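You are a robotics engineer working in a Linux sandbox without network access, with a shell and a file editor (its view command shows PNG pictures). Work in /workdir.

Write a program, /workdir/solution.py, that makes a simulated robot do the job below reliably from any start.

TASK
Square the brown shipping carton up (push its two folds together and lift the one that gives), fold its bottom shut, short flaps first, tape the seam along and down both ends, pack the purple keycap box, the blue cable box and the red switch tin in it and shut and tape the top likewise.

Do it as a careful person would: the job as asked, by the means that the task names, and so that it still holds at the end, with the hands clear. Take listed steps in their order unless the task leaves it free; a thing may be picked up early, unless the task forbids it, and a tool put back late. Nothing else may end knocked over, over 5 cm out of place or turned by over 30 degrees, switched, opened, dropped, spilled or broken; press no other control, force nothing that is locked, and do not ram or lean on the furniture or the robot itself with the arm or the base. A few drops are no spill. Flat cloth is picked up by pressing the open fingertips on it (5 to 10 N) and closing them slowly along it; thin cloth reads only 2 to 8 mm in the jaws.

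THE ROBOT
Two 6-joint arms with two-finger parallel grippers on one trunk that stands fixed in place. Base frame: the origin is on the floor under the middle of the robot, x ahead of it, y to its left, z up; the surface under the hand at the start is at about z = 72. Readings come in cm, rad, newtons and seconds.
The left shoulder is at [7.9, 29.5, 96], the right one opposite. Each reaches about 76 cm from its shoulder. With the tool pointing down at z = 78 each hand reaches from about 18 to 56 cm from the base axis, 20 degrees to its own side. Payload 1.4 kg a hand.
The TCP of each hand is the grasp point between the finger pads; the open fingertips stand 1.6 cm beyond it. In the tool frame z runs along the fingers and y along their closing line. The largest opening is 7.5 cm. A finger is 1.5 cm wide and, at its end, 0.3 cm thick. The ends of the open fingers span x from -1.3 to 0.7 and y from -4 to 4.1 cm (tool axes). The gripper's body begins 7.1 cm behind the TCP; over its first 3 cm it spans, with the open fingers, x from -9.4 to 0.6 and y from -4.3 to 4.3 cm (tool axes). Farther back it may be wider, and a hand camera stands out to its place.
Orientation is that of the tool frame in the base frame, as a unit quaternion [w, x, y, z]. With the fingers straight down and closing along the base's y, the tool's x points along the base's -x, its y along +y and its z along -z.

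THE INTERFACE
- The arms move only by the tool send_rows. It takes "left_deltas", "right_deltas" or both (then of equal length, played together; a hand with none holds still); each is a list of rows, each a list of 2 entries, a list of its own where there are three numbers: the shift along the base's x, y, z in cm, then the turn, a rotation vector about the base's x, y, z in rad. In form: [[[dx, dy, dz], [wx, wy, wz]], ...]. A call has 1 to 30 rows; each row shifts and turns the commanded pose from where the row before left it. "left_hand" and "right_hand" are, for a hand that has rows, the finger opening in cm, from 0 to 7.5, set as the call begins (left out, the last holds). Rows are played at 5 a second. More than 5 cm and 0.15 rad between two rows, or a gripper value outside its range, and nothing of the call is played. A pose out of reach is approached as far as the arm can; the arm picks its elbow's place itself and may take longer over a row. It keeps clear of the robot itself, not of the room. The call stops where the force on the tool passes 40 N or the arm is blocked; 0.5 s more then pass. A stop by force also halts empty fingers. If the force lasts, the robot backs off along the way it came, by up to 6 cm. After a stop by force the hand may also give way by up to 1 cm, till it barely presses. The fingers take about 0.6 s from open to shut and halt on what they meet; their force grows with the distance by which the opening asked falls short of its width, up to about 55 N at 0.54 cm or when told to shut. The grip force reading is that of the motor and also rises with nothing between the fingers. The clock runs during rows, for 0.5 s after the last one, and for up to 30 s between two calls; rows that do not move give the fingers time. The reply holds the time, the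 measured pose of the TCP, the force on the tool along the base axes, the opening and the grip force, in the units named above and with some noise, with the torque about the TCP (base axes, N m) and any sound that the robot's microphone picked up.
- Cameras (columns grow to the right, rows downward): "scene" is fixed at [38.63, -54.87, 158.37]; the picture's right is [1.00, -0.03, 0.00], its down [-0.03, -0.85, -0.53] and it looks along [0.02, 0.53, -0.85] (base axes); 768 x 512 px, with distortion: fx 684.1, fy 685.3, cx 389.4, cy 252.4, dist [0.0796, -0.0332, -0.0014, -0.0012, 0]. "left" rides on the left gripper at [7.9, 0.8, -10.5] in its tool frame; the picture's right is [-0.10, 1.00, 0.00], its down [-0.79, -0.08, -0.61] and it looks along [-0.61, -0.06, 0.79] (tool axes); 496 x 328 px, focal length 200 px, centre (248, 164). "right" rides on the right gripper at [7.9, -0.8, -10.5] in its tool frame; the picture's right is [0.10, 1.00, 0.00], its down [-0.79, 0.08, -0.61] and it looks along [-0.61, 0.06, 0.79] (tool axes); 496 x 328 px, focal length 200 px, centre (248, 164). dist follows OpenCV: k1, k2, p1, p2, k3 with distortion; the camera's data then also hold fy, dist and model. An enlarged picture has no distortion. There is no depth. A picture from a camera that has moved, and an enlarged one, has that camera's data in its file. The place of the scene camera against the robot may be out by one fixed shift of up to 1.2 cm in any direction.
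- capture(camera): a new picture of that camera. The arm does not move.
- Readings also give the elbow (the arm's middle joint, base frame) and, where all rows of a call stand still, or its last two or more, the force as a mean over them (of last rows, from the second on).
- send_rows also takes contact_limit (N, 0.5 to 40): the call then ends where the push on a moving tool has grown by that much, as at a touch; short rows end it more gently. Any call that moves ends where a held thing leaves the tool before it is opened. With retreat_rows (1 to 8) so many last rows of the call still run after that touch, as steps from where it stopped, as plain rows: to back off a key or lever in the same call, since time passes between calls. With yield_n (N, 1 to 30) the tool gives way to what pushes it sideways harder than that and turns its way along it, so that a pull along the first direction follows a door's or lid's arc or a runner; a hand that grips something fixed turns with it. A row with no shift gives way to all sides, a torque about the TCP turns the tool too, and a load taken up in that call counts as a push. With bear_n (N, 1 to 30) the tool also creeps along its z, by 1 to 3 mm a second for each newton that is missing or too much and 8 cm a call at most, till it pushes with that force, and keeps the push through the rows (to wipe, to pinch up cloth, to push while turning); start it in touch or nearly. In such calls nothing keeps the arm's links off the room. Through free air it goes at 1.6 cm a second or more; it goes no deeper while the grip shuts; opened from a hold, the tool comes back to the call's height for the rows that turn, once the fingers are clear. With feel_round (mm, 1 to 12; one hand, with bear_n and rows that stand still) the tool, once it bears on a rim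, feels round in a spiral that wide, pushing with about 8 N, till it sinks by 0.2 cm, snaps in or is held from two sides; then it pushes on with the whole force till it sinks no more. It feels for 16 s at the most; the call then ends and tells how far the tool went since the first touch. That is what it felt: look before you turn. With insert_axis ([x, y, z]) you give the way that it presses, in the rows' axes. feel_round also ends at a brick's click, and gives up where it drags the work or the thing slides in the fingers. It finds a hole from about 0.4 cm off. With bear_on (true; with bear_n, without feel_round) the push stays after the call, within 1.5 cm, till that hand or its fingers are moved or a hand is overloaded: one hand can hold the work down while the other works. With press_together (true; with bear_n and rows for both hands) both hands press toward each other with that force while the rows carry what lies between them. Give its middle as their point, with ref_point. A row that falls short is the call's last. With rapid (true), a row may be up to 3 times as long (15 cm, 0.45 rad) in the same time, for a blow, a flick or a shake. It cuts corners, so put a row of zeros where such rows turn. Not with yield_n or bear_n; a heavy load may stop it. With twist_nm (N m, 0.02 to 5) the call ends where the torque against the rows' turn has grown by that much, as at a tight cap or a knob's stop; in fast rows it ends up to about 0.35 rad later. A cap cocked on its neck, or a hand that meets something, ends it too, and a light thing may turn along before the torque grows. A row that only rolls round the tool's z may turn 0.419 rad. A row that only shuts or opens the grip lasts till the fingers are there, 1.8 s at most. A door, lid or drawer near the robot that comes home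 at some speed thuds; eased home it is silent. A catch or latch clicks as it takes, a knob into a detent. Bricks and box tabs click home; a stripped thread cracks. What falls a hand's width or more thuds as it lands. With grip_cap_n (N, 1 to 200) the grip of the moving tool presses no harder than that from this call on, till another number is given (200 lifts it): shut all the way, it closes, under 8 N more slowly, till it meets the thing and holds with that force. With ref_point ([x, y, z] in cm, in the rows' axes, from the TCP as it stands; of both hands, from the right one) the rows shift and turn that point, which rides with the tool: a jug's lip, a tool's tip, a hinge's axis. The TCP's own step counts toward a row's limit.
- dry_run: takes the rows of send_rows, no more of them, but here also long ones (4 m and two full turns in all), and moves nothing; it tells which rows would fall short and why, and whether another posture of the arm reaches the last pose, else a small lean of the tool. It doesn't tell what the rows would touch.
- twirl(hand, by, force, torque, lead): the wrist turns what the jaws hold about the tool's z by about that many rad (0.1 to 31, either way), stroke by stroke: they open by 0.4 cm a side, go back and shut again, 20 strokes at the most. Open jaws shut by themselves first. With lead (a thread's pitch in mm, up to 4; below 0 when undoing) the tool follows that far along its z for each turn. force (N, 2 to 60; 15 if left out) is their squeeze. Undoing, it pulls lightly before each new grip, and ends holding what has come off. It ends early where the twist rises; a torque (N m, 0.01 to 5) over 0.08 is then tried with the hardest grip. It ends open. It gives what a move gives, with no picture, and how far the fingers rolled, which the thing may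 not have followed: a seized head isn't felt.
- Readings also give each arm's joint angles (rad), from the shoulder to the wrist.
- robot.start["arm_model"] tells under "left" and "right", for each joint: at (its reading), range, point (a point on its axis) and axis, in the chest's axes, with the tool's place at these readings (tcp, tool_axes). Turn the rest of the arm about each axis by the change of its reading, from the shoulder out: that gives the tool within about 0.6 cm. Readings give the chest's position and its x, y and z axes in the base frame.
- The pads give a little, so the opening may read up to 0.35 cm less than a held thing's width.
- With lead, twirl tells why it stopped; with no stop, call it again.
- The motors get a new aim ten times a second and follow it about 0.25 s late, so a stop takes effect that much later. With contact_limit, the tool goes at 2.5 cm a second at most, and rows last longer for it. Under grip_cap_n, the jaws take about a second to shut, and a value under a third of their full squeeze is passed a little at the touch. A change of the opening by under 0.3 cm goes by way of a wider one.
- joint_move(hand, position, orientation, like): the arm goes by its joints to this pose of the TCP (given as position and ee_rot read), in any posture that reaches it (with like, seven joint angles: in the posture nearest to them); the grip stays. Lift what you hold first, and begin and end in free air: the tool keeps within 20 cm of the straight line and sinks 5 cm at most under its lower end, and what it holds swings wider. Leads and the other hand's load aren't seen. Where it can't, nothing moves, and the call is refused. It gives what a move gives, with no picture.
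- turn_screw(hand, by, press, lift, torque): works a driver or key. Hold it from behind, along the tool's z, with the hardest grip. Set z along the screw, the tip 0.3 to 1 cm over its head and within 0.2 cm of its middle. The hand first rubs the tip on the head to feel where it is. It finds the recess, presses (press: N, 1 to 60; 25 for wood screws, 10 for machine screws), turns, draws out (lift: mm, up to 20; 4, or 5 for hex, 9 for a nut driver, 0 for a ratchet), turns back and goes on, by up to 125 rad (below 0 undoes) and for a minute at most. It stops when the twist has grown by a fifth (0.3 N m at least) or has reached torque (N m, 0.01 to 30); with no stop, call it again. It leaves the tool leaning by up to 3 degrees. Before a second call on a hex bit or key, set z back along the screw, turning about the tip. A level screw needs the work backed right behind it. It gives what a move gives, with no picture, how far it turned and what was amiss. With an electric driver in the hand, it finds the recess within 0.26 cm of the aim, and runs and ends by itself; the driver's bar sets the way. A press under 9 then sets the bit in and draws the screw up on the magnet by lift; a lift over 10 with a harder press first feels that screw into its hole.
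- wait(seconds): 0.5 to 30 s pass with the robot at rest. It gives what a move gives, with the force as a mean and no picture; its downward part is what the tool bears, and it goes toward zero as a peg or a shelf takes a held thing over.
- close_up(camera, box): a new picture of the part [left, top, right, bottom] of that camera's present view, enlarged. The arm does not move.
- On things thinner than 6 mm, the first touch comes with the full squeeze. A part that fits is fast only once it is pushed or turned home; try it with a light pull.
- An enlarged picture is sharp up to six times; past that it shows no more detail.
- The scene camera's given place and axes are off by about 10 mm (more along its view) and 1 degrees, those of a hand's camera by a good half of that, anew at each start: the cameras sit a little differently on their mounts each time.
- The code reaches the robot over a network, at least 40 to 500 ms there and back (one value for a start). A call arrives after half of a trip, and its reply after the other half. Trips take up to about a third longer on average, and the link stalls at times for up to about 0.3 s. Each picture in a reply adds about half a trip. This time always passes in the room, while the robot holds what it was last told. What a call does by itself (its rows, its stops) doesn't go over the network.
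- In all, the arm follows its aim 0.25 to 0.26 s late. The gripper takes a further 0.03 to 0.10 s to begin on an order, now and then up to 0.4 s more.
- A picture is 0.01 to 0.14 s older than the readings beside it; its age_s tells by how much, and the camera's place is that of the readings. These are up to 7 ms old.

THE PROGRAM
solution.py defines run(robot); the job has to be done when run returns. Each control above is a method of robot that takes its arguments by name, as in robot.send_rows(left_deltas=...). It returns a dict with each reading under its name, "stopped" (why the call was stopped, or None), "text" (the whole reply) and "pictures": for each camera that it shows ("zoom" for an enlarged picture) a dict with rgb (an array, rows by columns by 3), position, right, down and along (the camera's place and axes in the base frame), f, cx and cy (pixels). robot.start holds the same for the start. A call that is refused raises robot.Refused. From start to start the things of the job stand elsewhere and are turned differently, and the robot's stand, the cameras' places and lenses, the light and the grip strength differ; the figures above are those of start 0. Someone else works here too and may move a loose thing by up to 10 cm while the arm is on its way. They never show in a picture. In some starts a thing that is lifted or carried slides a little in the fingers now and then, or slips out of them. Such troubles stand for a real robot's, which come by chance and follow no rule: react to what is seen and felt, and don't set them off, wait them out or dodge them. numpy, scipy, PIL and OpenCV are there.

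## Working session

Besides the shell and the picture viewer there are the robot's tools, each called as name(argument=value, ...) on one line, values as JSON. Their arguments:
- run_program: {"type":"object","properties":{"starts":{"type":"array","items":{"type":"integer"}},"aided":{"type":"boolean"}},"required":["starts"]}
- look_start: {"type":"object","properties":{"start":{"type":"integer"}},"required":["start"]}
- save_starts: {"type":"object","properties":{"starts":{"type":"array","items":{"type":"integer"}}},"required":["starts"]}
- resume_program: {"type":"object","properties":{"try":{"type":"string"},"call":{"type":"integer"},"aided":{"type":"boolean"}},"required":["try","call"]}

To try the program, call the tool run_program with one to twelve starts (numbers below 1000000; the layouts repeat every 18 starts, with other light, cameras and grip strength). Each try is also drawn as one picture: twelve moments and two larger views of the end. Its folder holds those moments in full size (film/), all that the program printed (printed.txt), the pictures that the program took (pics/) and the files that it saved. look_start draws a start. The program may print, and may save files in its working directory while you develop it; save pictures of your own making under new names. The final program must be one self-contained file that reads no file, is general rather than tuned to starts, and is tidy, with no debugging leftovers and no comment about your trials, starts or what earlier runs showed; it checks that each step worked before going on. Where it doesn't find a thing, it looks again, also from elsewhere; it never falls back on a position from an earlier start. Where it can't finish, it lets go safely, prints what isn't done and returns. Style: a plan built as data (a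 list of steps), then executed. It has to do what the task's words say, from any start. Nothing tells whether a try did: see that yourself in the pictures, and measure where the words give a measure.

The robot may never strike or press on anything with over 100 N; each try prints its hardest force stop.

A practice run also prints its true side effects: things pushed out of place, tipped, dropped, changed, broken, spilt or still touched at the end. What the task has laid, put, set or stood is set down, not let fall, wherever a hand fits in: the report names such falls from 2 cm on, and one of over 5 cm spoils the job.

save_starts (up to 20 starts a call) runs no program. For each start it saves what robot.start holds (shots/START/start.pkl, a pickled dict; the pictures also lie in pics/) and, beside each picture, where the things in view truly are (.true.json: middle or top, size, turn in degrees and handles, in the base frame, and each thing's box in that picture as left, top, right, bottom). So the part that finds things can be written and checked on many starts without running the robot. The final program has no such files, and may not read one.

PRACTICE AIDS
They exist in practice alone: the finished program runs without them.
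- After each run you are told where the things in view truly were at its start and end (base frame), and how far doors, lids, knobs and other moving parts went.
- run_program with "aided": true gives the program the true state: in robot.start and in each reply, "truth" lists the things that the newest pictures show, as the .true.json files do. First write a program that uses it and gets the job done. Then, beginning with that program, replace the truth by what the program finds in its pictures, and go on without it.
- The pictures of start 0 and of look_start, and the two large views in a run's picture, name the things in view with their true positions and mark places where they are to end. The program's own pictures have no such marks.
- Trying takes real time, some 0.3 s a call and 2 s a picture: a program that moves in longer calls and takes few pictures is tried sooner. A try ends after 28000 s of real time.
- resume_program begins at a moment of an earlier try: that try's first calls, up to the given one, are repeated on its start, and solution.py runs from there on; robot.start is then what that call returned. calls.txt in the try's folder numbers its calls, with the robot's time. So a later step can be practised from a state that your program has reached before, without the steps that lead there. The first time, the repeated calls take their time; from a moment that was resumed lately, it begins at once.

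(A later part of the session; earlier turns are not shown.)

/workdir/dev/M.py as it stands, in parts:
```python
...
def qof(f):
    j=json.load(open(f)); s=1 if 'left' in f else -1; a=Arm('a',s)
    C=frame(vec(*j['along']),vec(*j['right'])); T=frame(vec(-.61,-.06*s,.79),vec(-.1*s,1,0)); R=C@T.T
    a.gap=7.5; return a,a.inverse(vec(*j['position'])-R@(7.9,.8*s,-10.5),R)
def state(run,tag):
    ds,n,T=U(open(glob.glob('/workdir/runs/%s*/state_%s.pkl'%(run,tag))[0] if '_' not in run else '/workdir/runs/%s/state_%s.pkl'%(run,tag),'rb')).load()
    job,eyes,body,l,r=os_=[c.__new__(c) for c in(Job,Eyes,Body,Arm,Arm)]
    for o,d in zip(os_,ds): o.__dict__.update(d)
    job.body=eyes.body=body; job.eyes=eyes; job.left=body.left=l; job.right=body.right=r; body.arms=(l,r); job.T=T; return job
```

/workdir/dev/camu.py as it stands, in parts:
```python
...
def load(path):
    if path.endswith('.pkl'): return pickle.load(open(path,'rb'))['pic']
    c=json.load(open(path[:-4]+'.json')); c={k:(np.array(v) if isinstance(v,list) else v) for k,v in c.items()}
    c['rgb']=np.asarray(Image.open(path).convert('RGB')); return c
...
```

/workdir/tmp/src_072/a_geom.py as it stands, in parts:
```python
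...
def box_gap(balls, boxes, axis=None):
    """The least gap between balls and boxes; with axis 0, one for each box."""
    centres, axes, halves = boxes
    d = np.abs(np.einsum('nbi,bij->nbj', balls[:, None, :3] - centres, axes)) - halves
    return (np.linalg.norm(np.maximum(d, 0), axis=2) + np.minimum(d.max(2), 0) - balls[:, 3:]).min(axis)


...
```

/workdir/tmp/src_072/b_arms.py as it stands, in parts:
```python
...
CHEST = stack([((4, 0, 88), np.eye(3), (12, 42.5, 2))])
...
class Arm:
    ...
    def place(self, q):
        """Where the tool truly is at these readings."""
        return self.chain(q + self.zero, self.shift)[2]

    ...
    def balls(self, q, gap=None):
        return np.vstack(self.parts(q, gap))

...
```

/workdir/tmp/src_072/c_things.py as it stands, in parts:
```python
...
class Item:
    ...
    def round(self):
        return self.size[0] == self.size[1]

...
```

```bash
cd /workdir; cut -c1-420 runs/073_start104/log.txt; cat src/c_things.py | sed -n 1,157p | grep -n "class Item" -A32
```

```text
#0 STEP 0 find the flat carton
#36 cal 17 0.89 [ 34.4 -19.5 -10.3  37.9 -25.1  -2.7] [ 1.5  1.3 -0.8  0.3 -2.9 -1.2] [-0.8 -0.7  2.2 -6.4 -1.1 -1. ] T? [ 34.3 -19.   73.5] -9 t0
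#36 SAVED 0 6s
#36 STEP 1 find the tape gun and the things to pack
#47 SAVED 1 7s
#47 STEP 2 make room on the board
  [99] left hand out of reach, approached as far as the arm can: row 1 (row 1: the arm would meet the robot's body; short by 1.3 cm and 0.0 rad)
Could not make room on the board: a move fell short
#100 TROUBLE #100 a move fell short [('make_room', 1308), ('set_aside', 1301), ('put_down', 1255)] T?? [ 34.3 -19.   73.5] -9 t0 w178? b 0? 0? 0 0 t 0? 0? 0 0
#116 see [ 34.4 -19.6  73.7] -10 w177 [ 0. -0.  0. -0.] 0.99 191 T?? [ 34.3 -19.   73.5] -9 t0 w178? b 0? 0? 0? 0? t 0? 0? 0? 0?
#116 see [ 34.4 -19.6  73.7] -10 w177 [ 0. -0.  0. -0.] 0.99 191 T?? [ 34.3 -19.   73.5] -9 t0 w178? b 0? 0? 0? 0? t 0? 0? 0? 0?
#116 SAVED 2 10s
92:class Item:
93-    """A thing to pack: its name, colour and size, where it goes along the carton, and where it was last seen."""
94-    name: str
95-    tone: str
96-    size: tuple
97-    slot: float
98-    x: float = None
99-    y: float = None
100-    turn: float = 0.
101-    lean: np.ndarray = field(default_factory=lambda: np.zeros(3))
102-
103-    @property
104-    def round(self):
105-        return self.size[0] == self.size[1]
106-
107-    @property
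108-    def centre(self):
109-        return vec(self.x, self.y, BOARD + self.lean[0] + self.size[2] / 2)
110-
111-    def boxes(self):
112-        R = spin((*self.lean[1:], 0))
113-        if self.round:
114-            return [(c, R @ axes, half) for c, axes, half in disc(self.centre, self.size[0] / 2, self.size[2])]
115-        return [(self.centre, R @ rz(self.turn), vec(*self.size) / 2)]
116-
117-    bulk = boxes
118-
119-
120-@dataclass
121-class Gun:
122-    """The tape gun, lying on its side. Its origin is the roll's middle and its x points to the nose."""
123-    x: float
124-    y: float
```

```bash
cd /workdir; cat dev/M.py; ls runs/073_start104/; cat > /tmp/a.py <<'E'
import sys; sys.path.insert(0,'/workdir/dev')
from M import *
job=state('073_start104','2')
for it in job.items.values(): print(it)
import json,glob
for f in sorted(glob.glob('/workdir/runs/073_start104/pics/1[12]*_left.json')): print(f[-14:], {k:v for k,v in json.load(open(f)).items() if k in('position','along')})
E
python3 /tmp/a.py
```

```text
import runpy,json,glob,numpy as np,io,pickle
_M=runpy.run_path('/workdir/solution.py'); g=_M['run'].__globals__; globals().update({k:v for k,v in g.items() if not k.startswith('__')})
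def qof(f):
    j=json.load(open(f)); s=1 if 'left' in f else -1; a=Arm('a',s)
    C=frame(vec(*j['along']),vec(*j['right'])); T=frame(vec(-.61,-.06*s,.79),vec(-.1*s,1,0)); R=C@T.T
    a.gap=7.5; return a,a.inverse(vec(*j['position'])-R@(7.9,.8*s,-10.5),R)
def state(run,tag):
    ds,n,T=U(open(glob.glob('/workdir/runs/%s*/state_%s.pkl'%(run,tag))[0] if '_' not in run else '/workdir/runs/%s/state_%s.pkl'%(run,tag),'rb')).load()
    job,eyes,body,l,r=os_=[c.__new__(c) for c in(Job,Eyes,Body,Arm,Arm)]
    for o,d in zip(os_,ds): o.__dict__.update(d)
    job.body=eyes.body=body; job.eyes=eyes; job.left=body.left=l; job.right=body.right=r; body.arms=(l,r); job.T=T; return job
calls.txt
film
film.png
log.txt
pics
printed.txt
solution.py
state_0.pkl
state_1.pkl
state_2.pkl
v001_survey.jpg
v002_survey.jpg
v003_survey.jpg
v004_survey.jpg
v005_fail100.jpg
v006_fail100.jpg
v007_fail100.jpg
v008_c116.jpg
v009_c116.jpg
v010_c116.jpg
v011_c116.jpg
Item(name='purple keycap box', tone='purple', size=(11.5, 5.2, 3.0), slot=-6.0, x=np.float64(52.53260791184337), y=np.float64(22.40421066613614), turn=np.float64(180.1201813221142), lean=array([-1. , -1.4, -0.2]))
Item(name='blue cable box', tone='blue', size=(9.0, 5.0, 3.6), slot=6.0, x=np.float64(52.03139864550579), y=np.float64(31.466779174491048), turn=np.float64(-0.08893343561291306), lean=array([-1. , -1.1, -0.1]))
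Item(name='red switch tin', tone='red', size=(5.2, 5.2, 4.2), slot=0.0, x=np.float64(26.0), y=np.float64(23.0), turn=np.float64(90.0), lean=array([-0.9,  0. ,  0. ]))
/113_left.json {'position': [41.64, 3.05, 85.98], 'along': [0.7789, -0.5108, -0.3638]}
/124_left.json {'position': [18.15, 12.82, 86.42], 'along': [0.5604, 0.7588, -0.3319]}
```

```bash
cd /workdir; cat > /tmp/a.py <<'E'
import sys; sys.path.insert(0,'/workdir/dev')
from M import *
a,q=qof('/workdir/runs/073_start104/pics/124_left.json')
print(q.round(2), box_gap(a.balls(q)[:-7],CHEST))
job=state('073_start104','2'); a=job.left; a.gap=5
print(box_gap(a.balls(q)[:-7],CHEST), a.place(q)[0])
E
python3 /tmp/a.py; grep -h "meet the robot" runs/0[5-7]*/log.txt | cut -c1-200 | head -20; grep -l "meet the robot" runs/0[5-7]*/log.txt
```

```text
[-0.6 -0.   2.5  0.6  0.6 -1.6] -0.1625997573562934
0.27652554581491984 [25.2 22.5 81. ]
  [30] right hand out of reach, approached as far as the arm can: row 12 (row 12: the arm would meet the robot's body; short by 0.2 cm and 0.105 rad)
  [67] right hand out of reach, approached as far as the arm can: row 12 (row 12: the arm would meet the robot's body; short by 0.2 cm and 0.087 rad)
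  [104] right hand out of reach, approached as far as the arm can: row 12 (row 12: the arm would meet the robot's body; short by 0.3 cm and 0.105 rad)
  [31] right hand out of reach, approached as far as the arm can: row 21 (row 21: the arm would meet the robot's body; short by 0.2 cm and 0.105 rad)
  [69] right hand out of reach, approached as far as the arm can: row 21 (row 21: the arm would meet the robot's body; short by 0.1 cm and 0.052 rad)
  [40] right hand out of reach, approached as far as the arm can: row 22 (row 22: the arm would meet the robot's body; short by 1.3 cm and 0.052 rad)
  [48] right hand out of reach, approached as far as the arm can: row 23 (row 23: the arm would meet the robot's body; short by 1.4 cm and 0.052 rad)
  [57] right hand out of reach, approached as far as the arm can: row 23 (row 23: the arm would meet the robot's body; short by 1.3 cm and 0.052 rad)
  [319] left hand out of reach, approached as far as the arm can: row 2 (row 2: the arm would meet the robot's body; short by 0.6 cm and 0.017 rad)
  [321] left hand out of reach, approached as far as the arm can: row 1 (row 1: the arm would meet the robot's body; short by 1.0 cm and 0.017 rad)
  [323] left hand out of reach, approached as far as the arm can: row 1 (row 1: the arm would meet the robot's body; short by 1.8 cm and 0.035 rad)
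  [352] right hand out of reach, approached as far as the arm can: row 1 (row 1: the arm would meet the robot's body; short by 0.3 cm and 0.017 rad)
  [354] right hand out of reach, approached as far as the arm can: row 1 (row 1: the arm would meet the robot's body; short by 0.9 cm and 0.017 rad)
  [394] left hand out of reach, approached as far as the arm can: row 7 (row 7: the arm would meet the robot's body; short by 0.6 cm and 0.017 rad)
  [99] left hand out of reach, approached as far as the arm can: row 1 (row 1: the arm would meet the robot's body; short by 1.3 cm and 0.0 rad)
runs/056_start4/log.txt
runs/056_start8/log.txt
runs/058_start27/log.txt
runs/060_start19/log.txt
runs/062_start36/log.txt
runs/073_start104/log.txt
```

```bash
cd /workdir/src; sed -n 78,91p c_things.py; sed -n 118,157p c_things.py; cat h_gun.py; grep -n "^def blobs" -A22 d_vision.py; grep -n "^def disc" -A8 *.py | head -12
```

```text
            panels.append((middle, axes, (length, CARD / 2, height)))
            for side, angle in (1, self.flaps[i]), (-1, 90 * (self.stance == 'upright')):
                bent = axes @ rx(-side * angle)
                panels.append((middle + side * (Z * height + bent[:, 2] * FLAP / 2), bent,
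                               (length - (.1 if i % 2 else .3), CARD / 2, FLAP / 2)))
        return [(centre + R @ m, R @ axes, half) for m, axes, half in panels]


def disc(centre, radius, height):
    """An upright cylinder as six crossed boxes."""
    return [(centre, rz(a), (radius * .975, radius * .26, height / 2)) for a in range(0, 180, 30)]


@dataclass


@dataclass
class Gun:
    """The tape gun, lying on its side. Its origin is the roll's middle and its x points to the nose."""
    x: float
    y: float
    turn: float
    lean: np.ndarray = field(default_factory=lambda: np.zeros(3))
    name, tone = 'tape gun', 'red'
    ROLLER, GRIP = vec(10.1, -5.88, 0), vec(-8.25, -2.58, -.3)
    BALLS = np.array([(3 * cos(a), 3 * sin(a), 0, 3) for a in range(0, 360, 45)]
                     + [(x, -2.6, 0, 1.8) for x in (-7, -10, -13, -15, -17)]
                     + [(x, y, z, 1.3) for x, y in ((10.8, -5.9), (8.8, -3.8), (6.8, -2.8)) for z in (-1.7, 1.7)])

    @property
    def centre(self):
        return vec(self.x, self.y, BOARD + 2.9 + self.lean[0])

    def near(self, other, distance, angle):
        return norm(self.centre - other.centre) < distance and abs(wrap(self.turn - other.turn)) < angle

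    def boxes(self):
        """Its red parts: the hub's face and the handle."""
        R = rz(self.turn)
        return disc(self.centre + Z * 2.4, 3.8, .1) + [(self.centre + R @ (-12.1, -2.58, 0), R, (6.5, 1.1, 1.5))]

    def bulk(self):
        R = rz(self.turn)
        return [(self.centre + R @ m, R, half) for m, half in (
            ((0, 0, 0), (5.5, 5.5, 2.9)), ((-12.1, -2.58, 0), (6.5, 1.1, 1.5)), ((8.8, -4.2, 0), (3.3, 3, 2.9)))]


def board_rim(x, y, turn):
    """Points round the packing board's top."""
    corners = vec((-22, -38, 0), (22, -38, 0), (22, 38, 0), (-22, 38, 0), (-22, -38, 0))
    rim = [np.linspace(a, b, int(norm(b - a) / 2), endpoint=False) for a, b in zip(corners, corners[1:])]
    return np.vstack(rim) @ rz(turn).T + (x, y, BOARD)


    # ---- the tape gun

    def gun_grasp(self, gun, hold):
        return gun.centre + rz(gun.turn) @ Gun.GRIP, rz(gun.turn) @ hold

    def grasp_gun(self, hold):
        """Lift the gun a little by its handle, the right hand having this orientation in the gun's axes."""
        arm, body = self.right, self.body

        def hovers():
            p, R = self.gun_grasp(self.gun, hold)
            return {arm: (p + Z * 8, R)}
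        self.approach(lambda: self.find(self.gun), hovers, 6)
        p, R = self.gun_grasp(self.gun, hold)
        body.move({arm: (p + Z * 4, R)}, step=2)
        body.move({arm: (p, R)}, step=1.2)
        body.settle(arm)
        body.shut(arm)
        self.check_grip(arm, 2.1, Gun.name)
        self.gun_hold = hold
        arm.load = 4.2, (vec(-.25, -1.3, 0) - Gun.GRIP) @ hold, carry(Gun.BALLS, -Gun.GRIP @ hold, hold.T)
        body.move({arm: arm.by(Z * 2.5)}, step=1.2)

    def put_gun(self):
        """Lay the gun down where it is meant to lie."""
        body, arm = self.body, self.right
        p, R = self.gun_grasp(self.gun, self.gun_hold)
        if norm(arm.pose[0] - p) > 5:
            self.go(arm, (p + Z * 10, R))
        body.move({arm: (p + Z * 2.5, R)}, step=2)
        body.move({arm: (p, R)}, step=.4)
        arm.load = None
        body.move({arm: (p, R)})
        body.grip(arm, 6)
        body.move({arm: (p + Z * 10, R)})

    def move_gun(self, target):
        """Move and turn the lying gun to another place."""
        arm = self.right

        def way(hold):
            start = self.gun.x, self.gun.y, target.turn + wrap(self.gun.turn - target.turn)
            places = np.linspace(start, (target.x, target.y, target.turn), 8)
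            return [self.gun_grasp(Gun(*place, vec(2.5, 0, 0)), hold) for place in places]
        holds = [ry(lean) @ rz(flip) @ DOWN for flip in (0, 180) for lean in (0, -10, -20, 15)]
        hold = max(holds, key=lambda hold: min(.15, *map(arm.margin, way(hold))))
        self.grasp_gun(hold)
        free = all(box_gap(arm.balls(arm.joints(pose)), stack(self.carton.boxes())) > 0 for pose in way(hold))
        self.body.move({arm: way(hold) if free else arm.by(Z * 10)})
        self.gun = replace(target)
        self.put_gun()
        self.find(self.gun)
        say('gun', free, self.gun.centre - target.centre, self.gun.turn - target.turn)
        if not self.gun.near(target, 3, 12):
            raise Trouble('the tape gun did not go where it should')

    def turn_gun(self):
        """Have the gun lie aside, turned so that the hand can take it with the camera toward its nose."""
        home = self.gun_home = self.gun_home or replace(self.gun)
        options = [Gun(np.clip(home.x, 38, 43), home.y - 5, turn) for turn in range(45, 100, 5)]
        ready = max(options, key=lambda gun: min(.2, self.right.margin(self.gun_grasp(gun, TAPING_HOLD))))
        self.find(self.gun)
        if not self.gun.near(ready, 4.5, 16):
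            self.move_gun(ready)

    def return_gun(self):
        self.move_gun(self.gun_home)

240:def blobs(plan, middle, area):
241-    """x, y and turn of the patches in a plan view that are of about an area."""
242-    mask = cv2.morphologyEx((plan > 0).astype('uint8'), cv2.MORPH_CLOSE, np.ones((5, 5)))
243-    found = []
244-    for contour in cv2.findContours(mask, cv2.RETR_EXTERNAL, cv2.CHAIN_APPROX_SIMPLE)[0]:
245-        if .25 < cv2.contourArea(cv2.convexHull(contour)) / 9 / area < 2.8:
246-            corners = cv2.boxPoints(cv2.minAreaRect(contour))[:, ::-1]
247-            side = max(np.diff(corners[:3], axis=0), key=norm)
248-            found.append((*(middle[:2] + (corners.mean(0) - len(plan) // 2) / 3), bearing(side)))
249-    return found
250-
251-
252-def nudged(pose, error):
253-    """A camera's pose, shifted and turned in its own axes."""
254-    return pose[0] + pose[1] @ error[:3], pose[1] @ spin(error[3:])
255-
256-
257-class Eyes:
258-    """The three cameras."""
259-    SIGHT = vec(-.38, 0, .925)                      # a hand camera's free line of sight, in the tool frame
260-    LENS = vec(7.9, 0, -10.5)
261-
262-    def __init__(self, body):
c_things.py:86:def disc(centre, radius, height):
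c_things.py-87-    """An upright cylinder as six crossed boxes."""
c_things.py-88-    return [(centre, rz(a), (radius * .975, radius * .26, height / 2)) for a in range(0, 180, 30)]
c_things.py-89-
c_things.py-90-
c_things.py-91-@dataclass
c_things.py-92-class Item:
c_things.py-93-    """A thing to pack: its name, colour and size, where it goes along the carton, and where it was last seen."""
c_things.py-94-    name: str
```

```bash
cd /workdir/src; cat k_tape.py; grep -h "held thing left" ../runs/06[3-9]*/log.txt | cut -c1-150 | sort | uniq -c | sort -rn | head -5; grep -l "held thing left" ../runs/0[56]*/log.txt | wc -l; grep "TROUBLE" ../runs/0[56]*/log.txt | grep -i "held\|not in the hand" | cut -c1-230
```

```text
    # ---- taping

    def taping_place(self):
        """Where the carton's seam can be run along with the gun while the other hand holds it."""
        return 45.2, max(-16, self.gun.y + 27), 45

    def roller_goal(self, across, along, up, nose, push=(0, 0, 0)):
        """The right hand's goal for the gun's roller at a point of the carton, the nose turned ahead from straight down."""
        axes, roller = self.carton.axes, self.carton.at(across, along, up)
        G = axes @ rx(nose) @ frame(-X, -Z)
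        p, force = roller + G @ (Gun.GRIP - Gun.ROLLER), axes @ push
        return p, G @ TAPING_HOLD, np.r_[force, np.cross((roller - p) / 100, force)]

    def roller(self):
        p, R = self.right.pose
        return p + R @ TAPING_HOLD.T @ (Gun.ROLLER - Gun.GRIP)

    def hold_shut(self):
        """Press both long flaps down with the left hand's fingers astride the seam."""
        body, arm = self.body, self.left

        def fingers(up, force=0):
            far, near = sin(self.carton.flaps[SIDES])
            middle = self.carton.at((near - far) * FLAP / 2 * ramp(up, 1, 4), 6.5, up)
            return tip(middle, self.carton.axes @ ry(-5) @ rx(-40) @ rz(-90) @ DOWN, -Z * force)

        def press(up, gap, force):
            body.move({arm: fingers(up, force)}, {arm: gap}, step=.6)
            say(up, self.carton.local(arm.tip), arm.felt(arm.tip), truth())
            return self.carton.local(arm.tip)[2]
        self.approach(lambda: self.see_carton((0, 4, 0, 4)), lambda: {arm: fingers(9)}, 7.5)
        body.move({arm: fingers(7)})
        body.settle(arm)
        press(4, 7.5, 3)
        spring = press(2, 7.5, 9) - press(.8, 7.5, 12)
        if spring < .45 and self.carton.flaps[SIDES].max() < 45:
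            body.move({arm: [fingers(4), fingers(9)]}, step=1)
            raise Trouble('a finger missed its long flap')
        if press(.3, 4, 10) > 1.5:
            raise Trouble('the long flaps did not shut')
        self.carton = self.carton.bent(ENDS + SIDES, 90)

    def take_gun(self):
        self.grasp_gun(TAPING_HOLD)
        self.body.move({self.right: self.right.by(Z * 10)}, step=1.5)
        self.check_grip(self.right, 2.1, Gun.name)

    def tape(self):
        """Run one strip up the right end, along the seam and down the left end, and pull it off the roll."""
        body, left, right, carton = self.body, self.left, self.right, self.carton
        across = 0

        def roll(along, up, nose, push_along=0, push_up=0, gain=.5):
            nonlocal across
            body.move({right: self.roller_goal(across, along, up, nose, (0, push_along, push_up))}, step=.7)
            at = carton.local(self.roller())
            across = np.clip(across - gain * at[0], -1.5, 1.5)
            say('%.1f %.1f %d' % (along, up, nose), at, (right.felt(self.roller()) @ carton.axes).round(), *re.findall(r'rip|snap', G['r']['text'].partition('heard:')[2].split('\n')[0]))
            return at[1:]
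        self.go(right, self.roller_goal(0, -15.5, -6.3, 15))
        roll(-14, -6.3, 15, gain=1)
        wall = roll(-11.8, -6.3, 15, 5.5)[0]
        for aim in -4.3, -2.3, -.4, .4, 1, 1.5, 2:
            up = roll(wall, aim, 15, 5.5 if aim < 0 else 4)[1]
            if up > -.3:
                break
        roll(wall - .6, up + 1, 15)
        roll(wall - .3, 3.4, 15)
        aim = edge = wall + 1.9
        for _ in range(3):
            along = roll(aim, 3.2, 15)[0]
            if abs(along - edge) < .4:
                break
            aim += (edge - along) * .7
        up = roll(aim - .3, 1.4, 15, 0, -6)[1]
        for along in np.linspace(edge + 1, .5, 6):
            up = roll(along, up, 15, .5, -7)[1]
        say(truth()); keep('mid', self.eyes.scene(carton.centre), self.eyes.hand(left), self.eyes.hand(right))
        R = rz(-90) @ ry(-70) @ rz(40) @ DOWN
        body.move({left: [left.by(carton.axes @ shift) for shift in ((0, 2, 3), (12, 2, 6))]})
        self.go(left, tip(carton.at(10, 2, 4), R), 0)
        body.move({left: tip(carton.at(5.3, 2, 2), R)})
        body.settle(left)
        body.move({left: tip(carton.at(5.3, 2, .5), R, -Z * 12)}, step=1)
        st(left); keep('held', self.eyes.scene(carton.centre), self.eyes.hand(left))
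        for along, nose in (3, 0), (5, -25), (7, -52):
            up = roll(along, up, nose, 0, -6)[1]
        for aim in np.arange(8.8, 14, .8):
            top = up
            along, up = roll(aim, top, nose, 0, -5)
            if up < top - .8:
                break
        for down in 2.8, 3.4, 4:
            roll(13.6, up + .3, nose)
            roll(13.2, top - down, nose)
            wall, up = roll(11.6, top - down, nose, -3.5)
            if up < top - 2.3:
                break
        for down in 4.4, 6, 7.4:
            roll(wall, top - down, nose, -4, -1.5)
        roll(wall + 2, top - 7, nose)
        say(truth()); keep('end', self.eyes.scene(carton.centre), self.eyes.hand(right))
        roll(15, 0, -45)
        roll(14, 7, -20)
        body.move({left: [left.by(Z * 3), left.by(vec(0, 15, 8))]})

    def seal(self):
        """Tape the flaps shut and look whether the strip lies on the seam and on both ends."""
        self.turn_gun()
        self.have_at(self.taping_place())
        self.take_gun()
        self.hold_shut()
        self.tape()
        self.put_gun()
        self.stand_back()
        self.see_carton(3)
        if not (self.taped(self.left, (0, 1, .9)) and self.taped(self.right, (-.7, -.7, .7))):
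            raise Trouble('the strip does not cover the seam and both ends')

    def taped(self, arm, side):
        """Whether a hand's camera, looking from a side, sees tape on its half of the seam and down its end."""
        carton = self.carton
        picture = self.look_from(arm, carton.at(0, 10.5 * arm.sign, -3), carton.axes @ unit(side) * 22)
        self.go(arm, arm.away)
        line = [(along, CARD) for along in (1, 3, 5, 7, 9)] + [(10.5, -down) for down in (1.5, 2.5, 3.7)]
        pixels = picture.project(np.array([[carton.at(across, along * arm.sign, up) for across in (0, -5.3, 5.3)] for along, up in line]))
        warm = np.where(picture.sample(picture.free, pixels) > .9, picture.sample(cv2.split(picture.chroma)[0], pixels), np.nan)
        contrast = warm[:, 0] - np.fmin(warm[:, 1], warm[:, 2])
        say('taped', arm.name, contrast * 10); keep('tape', picture)
        return (contrast > .2).sum() > 4 and not (contrast < .2).any()

      1 Could not tape the bottom: stopped in row 3 (left hand): the held thing left the tool; the commanded pose is now the measured one
      1 Could not pack the purple keycap box: stopped in row 5 (left hand): the held thing left the tool; the commanded pose is now the measured one
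      1 Could not pack the blue cable box: stopped in row 5 (left hand): the held thing left the tool; the commanded pose is now the measured one
      1 Could not make room on the board: stopped in row 5 (left hand): the held thing left the tool; the commanded pose is now the measured one
      1 Could not make room on the board: stopped in row 4 (left hand): the held thing left the tool; the commanded pose is now the measured one
8
../runs/056_start7/log.txt:#83 TROUBLE #83 the blue cable box is not in the hand [('make_room', 1229), ('set_aside', 1210), ('pick', 1165)] T? [ 37.8 -27.2  73.5] 0 t0 w178 b 0 0 0 0 t 0? 0? 0 0
../runs/058_start19/log.txt:#79 TROUBLE #79 stopped in row 5 (left hand): the held thing left the tool; the commanded pose is now the  [('make_room', 1261), ('set_aside', 1242), ('pick', 1201)] T? [ 32.  -16.6  73.5] -2 t0 w178 b 
../runs/058_start20/log.txt:#60 TROUBLE #60 stopped in row 5 (left hand): the held thing left the tool; the commanded pose is now the  [('make_room', 1261), ('set_aside', 1242), ('pick', 1201)] T? [ 44.6 -15.8  73.5] -3 t0 w178? b
../runs/059_start23/log.txt:#76 TROUBLE #76 stopped in row 5 (left hand): the held thing left the tool; the commanded pose is now the  [('make_room', 1266), ('set_aside', 1247), ('pick', 1206)] T [ 49.  -24.6  73.5] 1 t0 w178 b 0?
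../runs/062_start47/log.txt:#310 TROUBLE #310 stopped in row 1 (right hand): the held thing left the tool; the commanded pose is now the [('seal', 1743), ('tape', 1699), ('roll', 1693)] T [ 45.6 -17.4  85.3] 45 t90 w90 b 89 83 89 
../runs/066_start51/log.txt:#65 TROUBLE #65 stopped in row 5 (left hand): the held thing left the tool; the commanded pose is now the  [('make_room', 1303), ('set_aside', 1284), ('pick', 1242)] T? [43.2 -5.3 73.5] -7 t0 w178 b 0 0
../runs/066_start52/log.txt:#81 TROUBLE #81 stopped in row 4 (left hand): the held thing left the tool; the commanded pose is now the  [('make_room', 1303), ('set_aside', 1296), ('put_down', 1250)] T [ 34.  -21.9  73.5] 1 t0 w178 
../runs/066_start52/log.txt:#435 TROUBLE #435 stopped in row 5 (left hand): the held thing left the tool; the commanded pose is now the  [('pack', 1893), ('put_in', 1903), ('pick', 1242)] T [39.9 -1.5 77.9] -5 t90 w90 b 89 90 89 9
../runs/066_start52/log.txt:#488 TROUBLE #488 stopped in row 5 (left hand): the held thing left the tool; the commanded pose is now the  [('pack', 1893), ('put_in', 1903), ('pick', 1242)] T [40.  -1.5 77.9] -5 t90 w90 b 89? 90 89 
../runs/066_start61/log.txt:#319 TROUBLE #319 stopped in row 3 (left hand): the held thing left the tool; the commanded pose is now the  [('seal', 1791), ('tape', 1743), ('roll', 1734)] T [ 42.1 -16.9  85.3] 42 t90 w91 b 87 41 98 
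../runs/066_start64/log.txt:#79 TROUBLE #79 stopped in row 12 (left hand): the held thing left the tool; the commanded pose is now the [('make_room', 1303), ('set_aside', 1296), ('put_down', 1249)] T [ 44.3 -13.8  73.5] -1 t0 w178
../runs/066_start64/log.txt:#422 TROUBLE #422 the blue cable box is not in the hand [('pack', 1893), ('put_in', 1903), ('pick', 1237)] T [39.  -2.3 77.9] -6 t90 w89 b 89 90 89 90 t 0? 0 0 0
```

```bash
cd /workdir/src; grep -n "self.fits(\|obstacles(.*item\|have_at" [a-z]_*.py | cut -c1-160; grep -n "def have_at" -A12 j_flaps.py; grep -n "def ease" -A8 *.py | head -12; sed -n 1,22p a_geom.py; cat ed.py final.sh
```

```text
g_items.py:5:        return self.obstacles(BOARD - 1.5, item)
g_items.py:30:        return (grasp for grasp in grasps if self.fits(self.left, self.holding(item, grasp), boxes, 7.5, spare))
g_items.py:104:            if self.fits(arm, (p, R), boxes, 7.5) and arm.margin((p, R)) > .1 and self.ready(item, 1):
j_flaps.py:54:    def have_at(self, place):
j_flaps.py:70:        self.have_at(FOLD_AT)
k_tape.py:110:        self.have_at(self.taping_place())
l_pack.py:77:        self.have_at(PACK_AT)
54:    def have_at(self, place):
55-        """See that the carton stands at a place."""
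56-        self.see_carton(5)
57-        if self.carton.off(place) > 3.5:
58-            loose = self.carton.stance == 'standing' and self.carton.flaps[ENDS].min() < 20
59-            (self.carry_by_ends if loose else self.slide_carton)(place)
60-
61-    def crease(self, i):
62-        """Pinch a short flap and bend it in, so that it stays leaning."""
63-        body, arm = self.body, self.right
64-
65-        def way(pitch, shift, stages):
66-            across = self.carton.hinge(i)[1] * (1 if i == LEFT_END else -1)
j_flaps.py:8:    def ease(self, arm, goals, boxes, gap):
j_flaps.py-9-        """How well an arm keeps from its joints' ends and from boxes along a way."""
j_flaps.py-10-        margin = min(map(arm.margin, goals))
j_flaps.py-11-        if margin < -.15:
j_flaps.py-12-            return margin * 10
j_flaps.py-13-        return min(margin * 10, *(self.body.room(arm, arm.joints(goal), boxes, gap) for goal in goals))
j_flaps.py-14-
j_flaps.py-15-    def on_flap(self, i, angle, reach, shift, R, press=0):
j_flaps.py-16-        """Fingertips on a flap at an angle (None: as it stands), so far from its hinge and shifted along that.
"""Square a flat carton, fold and tape its bottom, pack three things in it, fold and tape its top.

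Lengths are in cm, forces in newtons, joint angles in radians and all other angles in degrees.
A pose is (position, rotation matrix). A goal is a pose, with the push of the tool as an optional third entry.
"""
import re
from contextlib import suppress
from dataclasses import dataclass, field, replace

import cv2
import numpy as np
from scipy.optimize import lsq_linear
from scipy.spatial.transform import Rotation

X, Y, Z = np.eye(3)
DOWN = np.diag([-1., 1, -1])
BOARD = 72.9                # the work frame is calibrated so that the packing board's top lies at this height


class Trouble(Exception):
    """A step did not work."""

import glob,sys
def sub(a,b):
    hit=[f for f in sorted(glob.glob('/workdir/src/[a-z]_*.py'))+['/workdir/src/dbg.py'] if a in open(f).read()]
    if len(hit)!=1 or open(hit[0]).read().count(a)!=1: print('!! NOT UNIQUE',hit,a[:70]); return
    s=open(hit[0]).read(); open(hit[0],'w').write(s.replace(a,b))
def method(text):
    """replace the method or function of the same name"""
    import re
    text=text.strip('\n'); m=re.match(r'( *)def (\w+)\(',text); ind,name=m.groups()
    pat=re.compile(r'^%sdef %s\(.*?(?=\n+ {0,%d}\S|\n*\Z)'%(ind,name,len(ind)),re.S|re.M)
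    hit=[f for f in sorted(glob.glob('/workdir/src/[a-z]_*.py')) if pat.search(open(f).read())]
    if len(hit)!=1 or len(pat.findall(open(hit[0]).read()))!=1: print('!! NOT UNIQUE',hit,name); return
    s=open(hit[0]).read(); open(hit[0],'w').write(pat.sub(lambda _:text,s))
#!/bin/bash
# builds the clean solution.py
cd /workdir/src
cat [a-z]_*.py | grep -vE '^\s*(say|keep|st|DEBUG_[A-Z]+)\(' > ../solution.py
python3 -m py_compile ../solution.py
grep -nE '\b(say|keep|st|truth)\(|\bG\[|DEBUG' ../solution.py
python3 -m pyflakes ../solution.py 2>&1 | head; awk 'length>130' ../solution.py | wc -l; wc -l ../solution.py; date +%T
```

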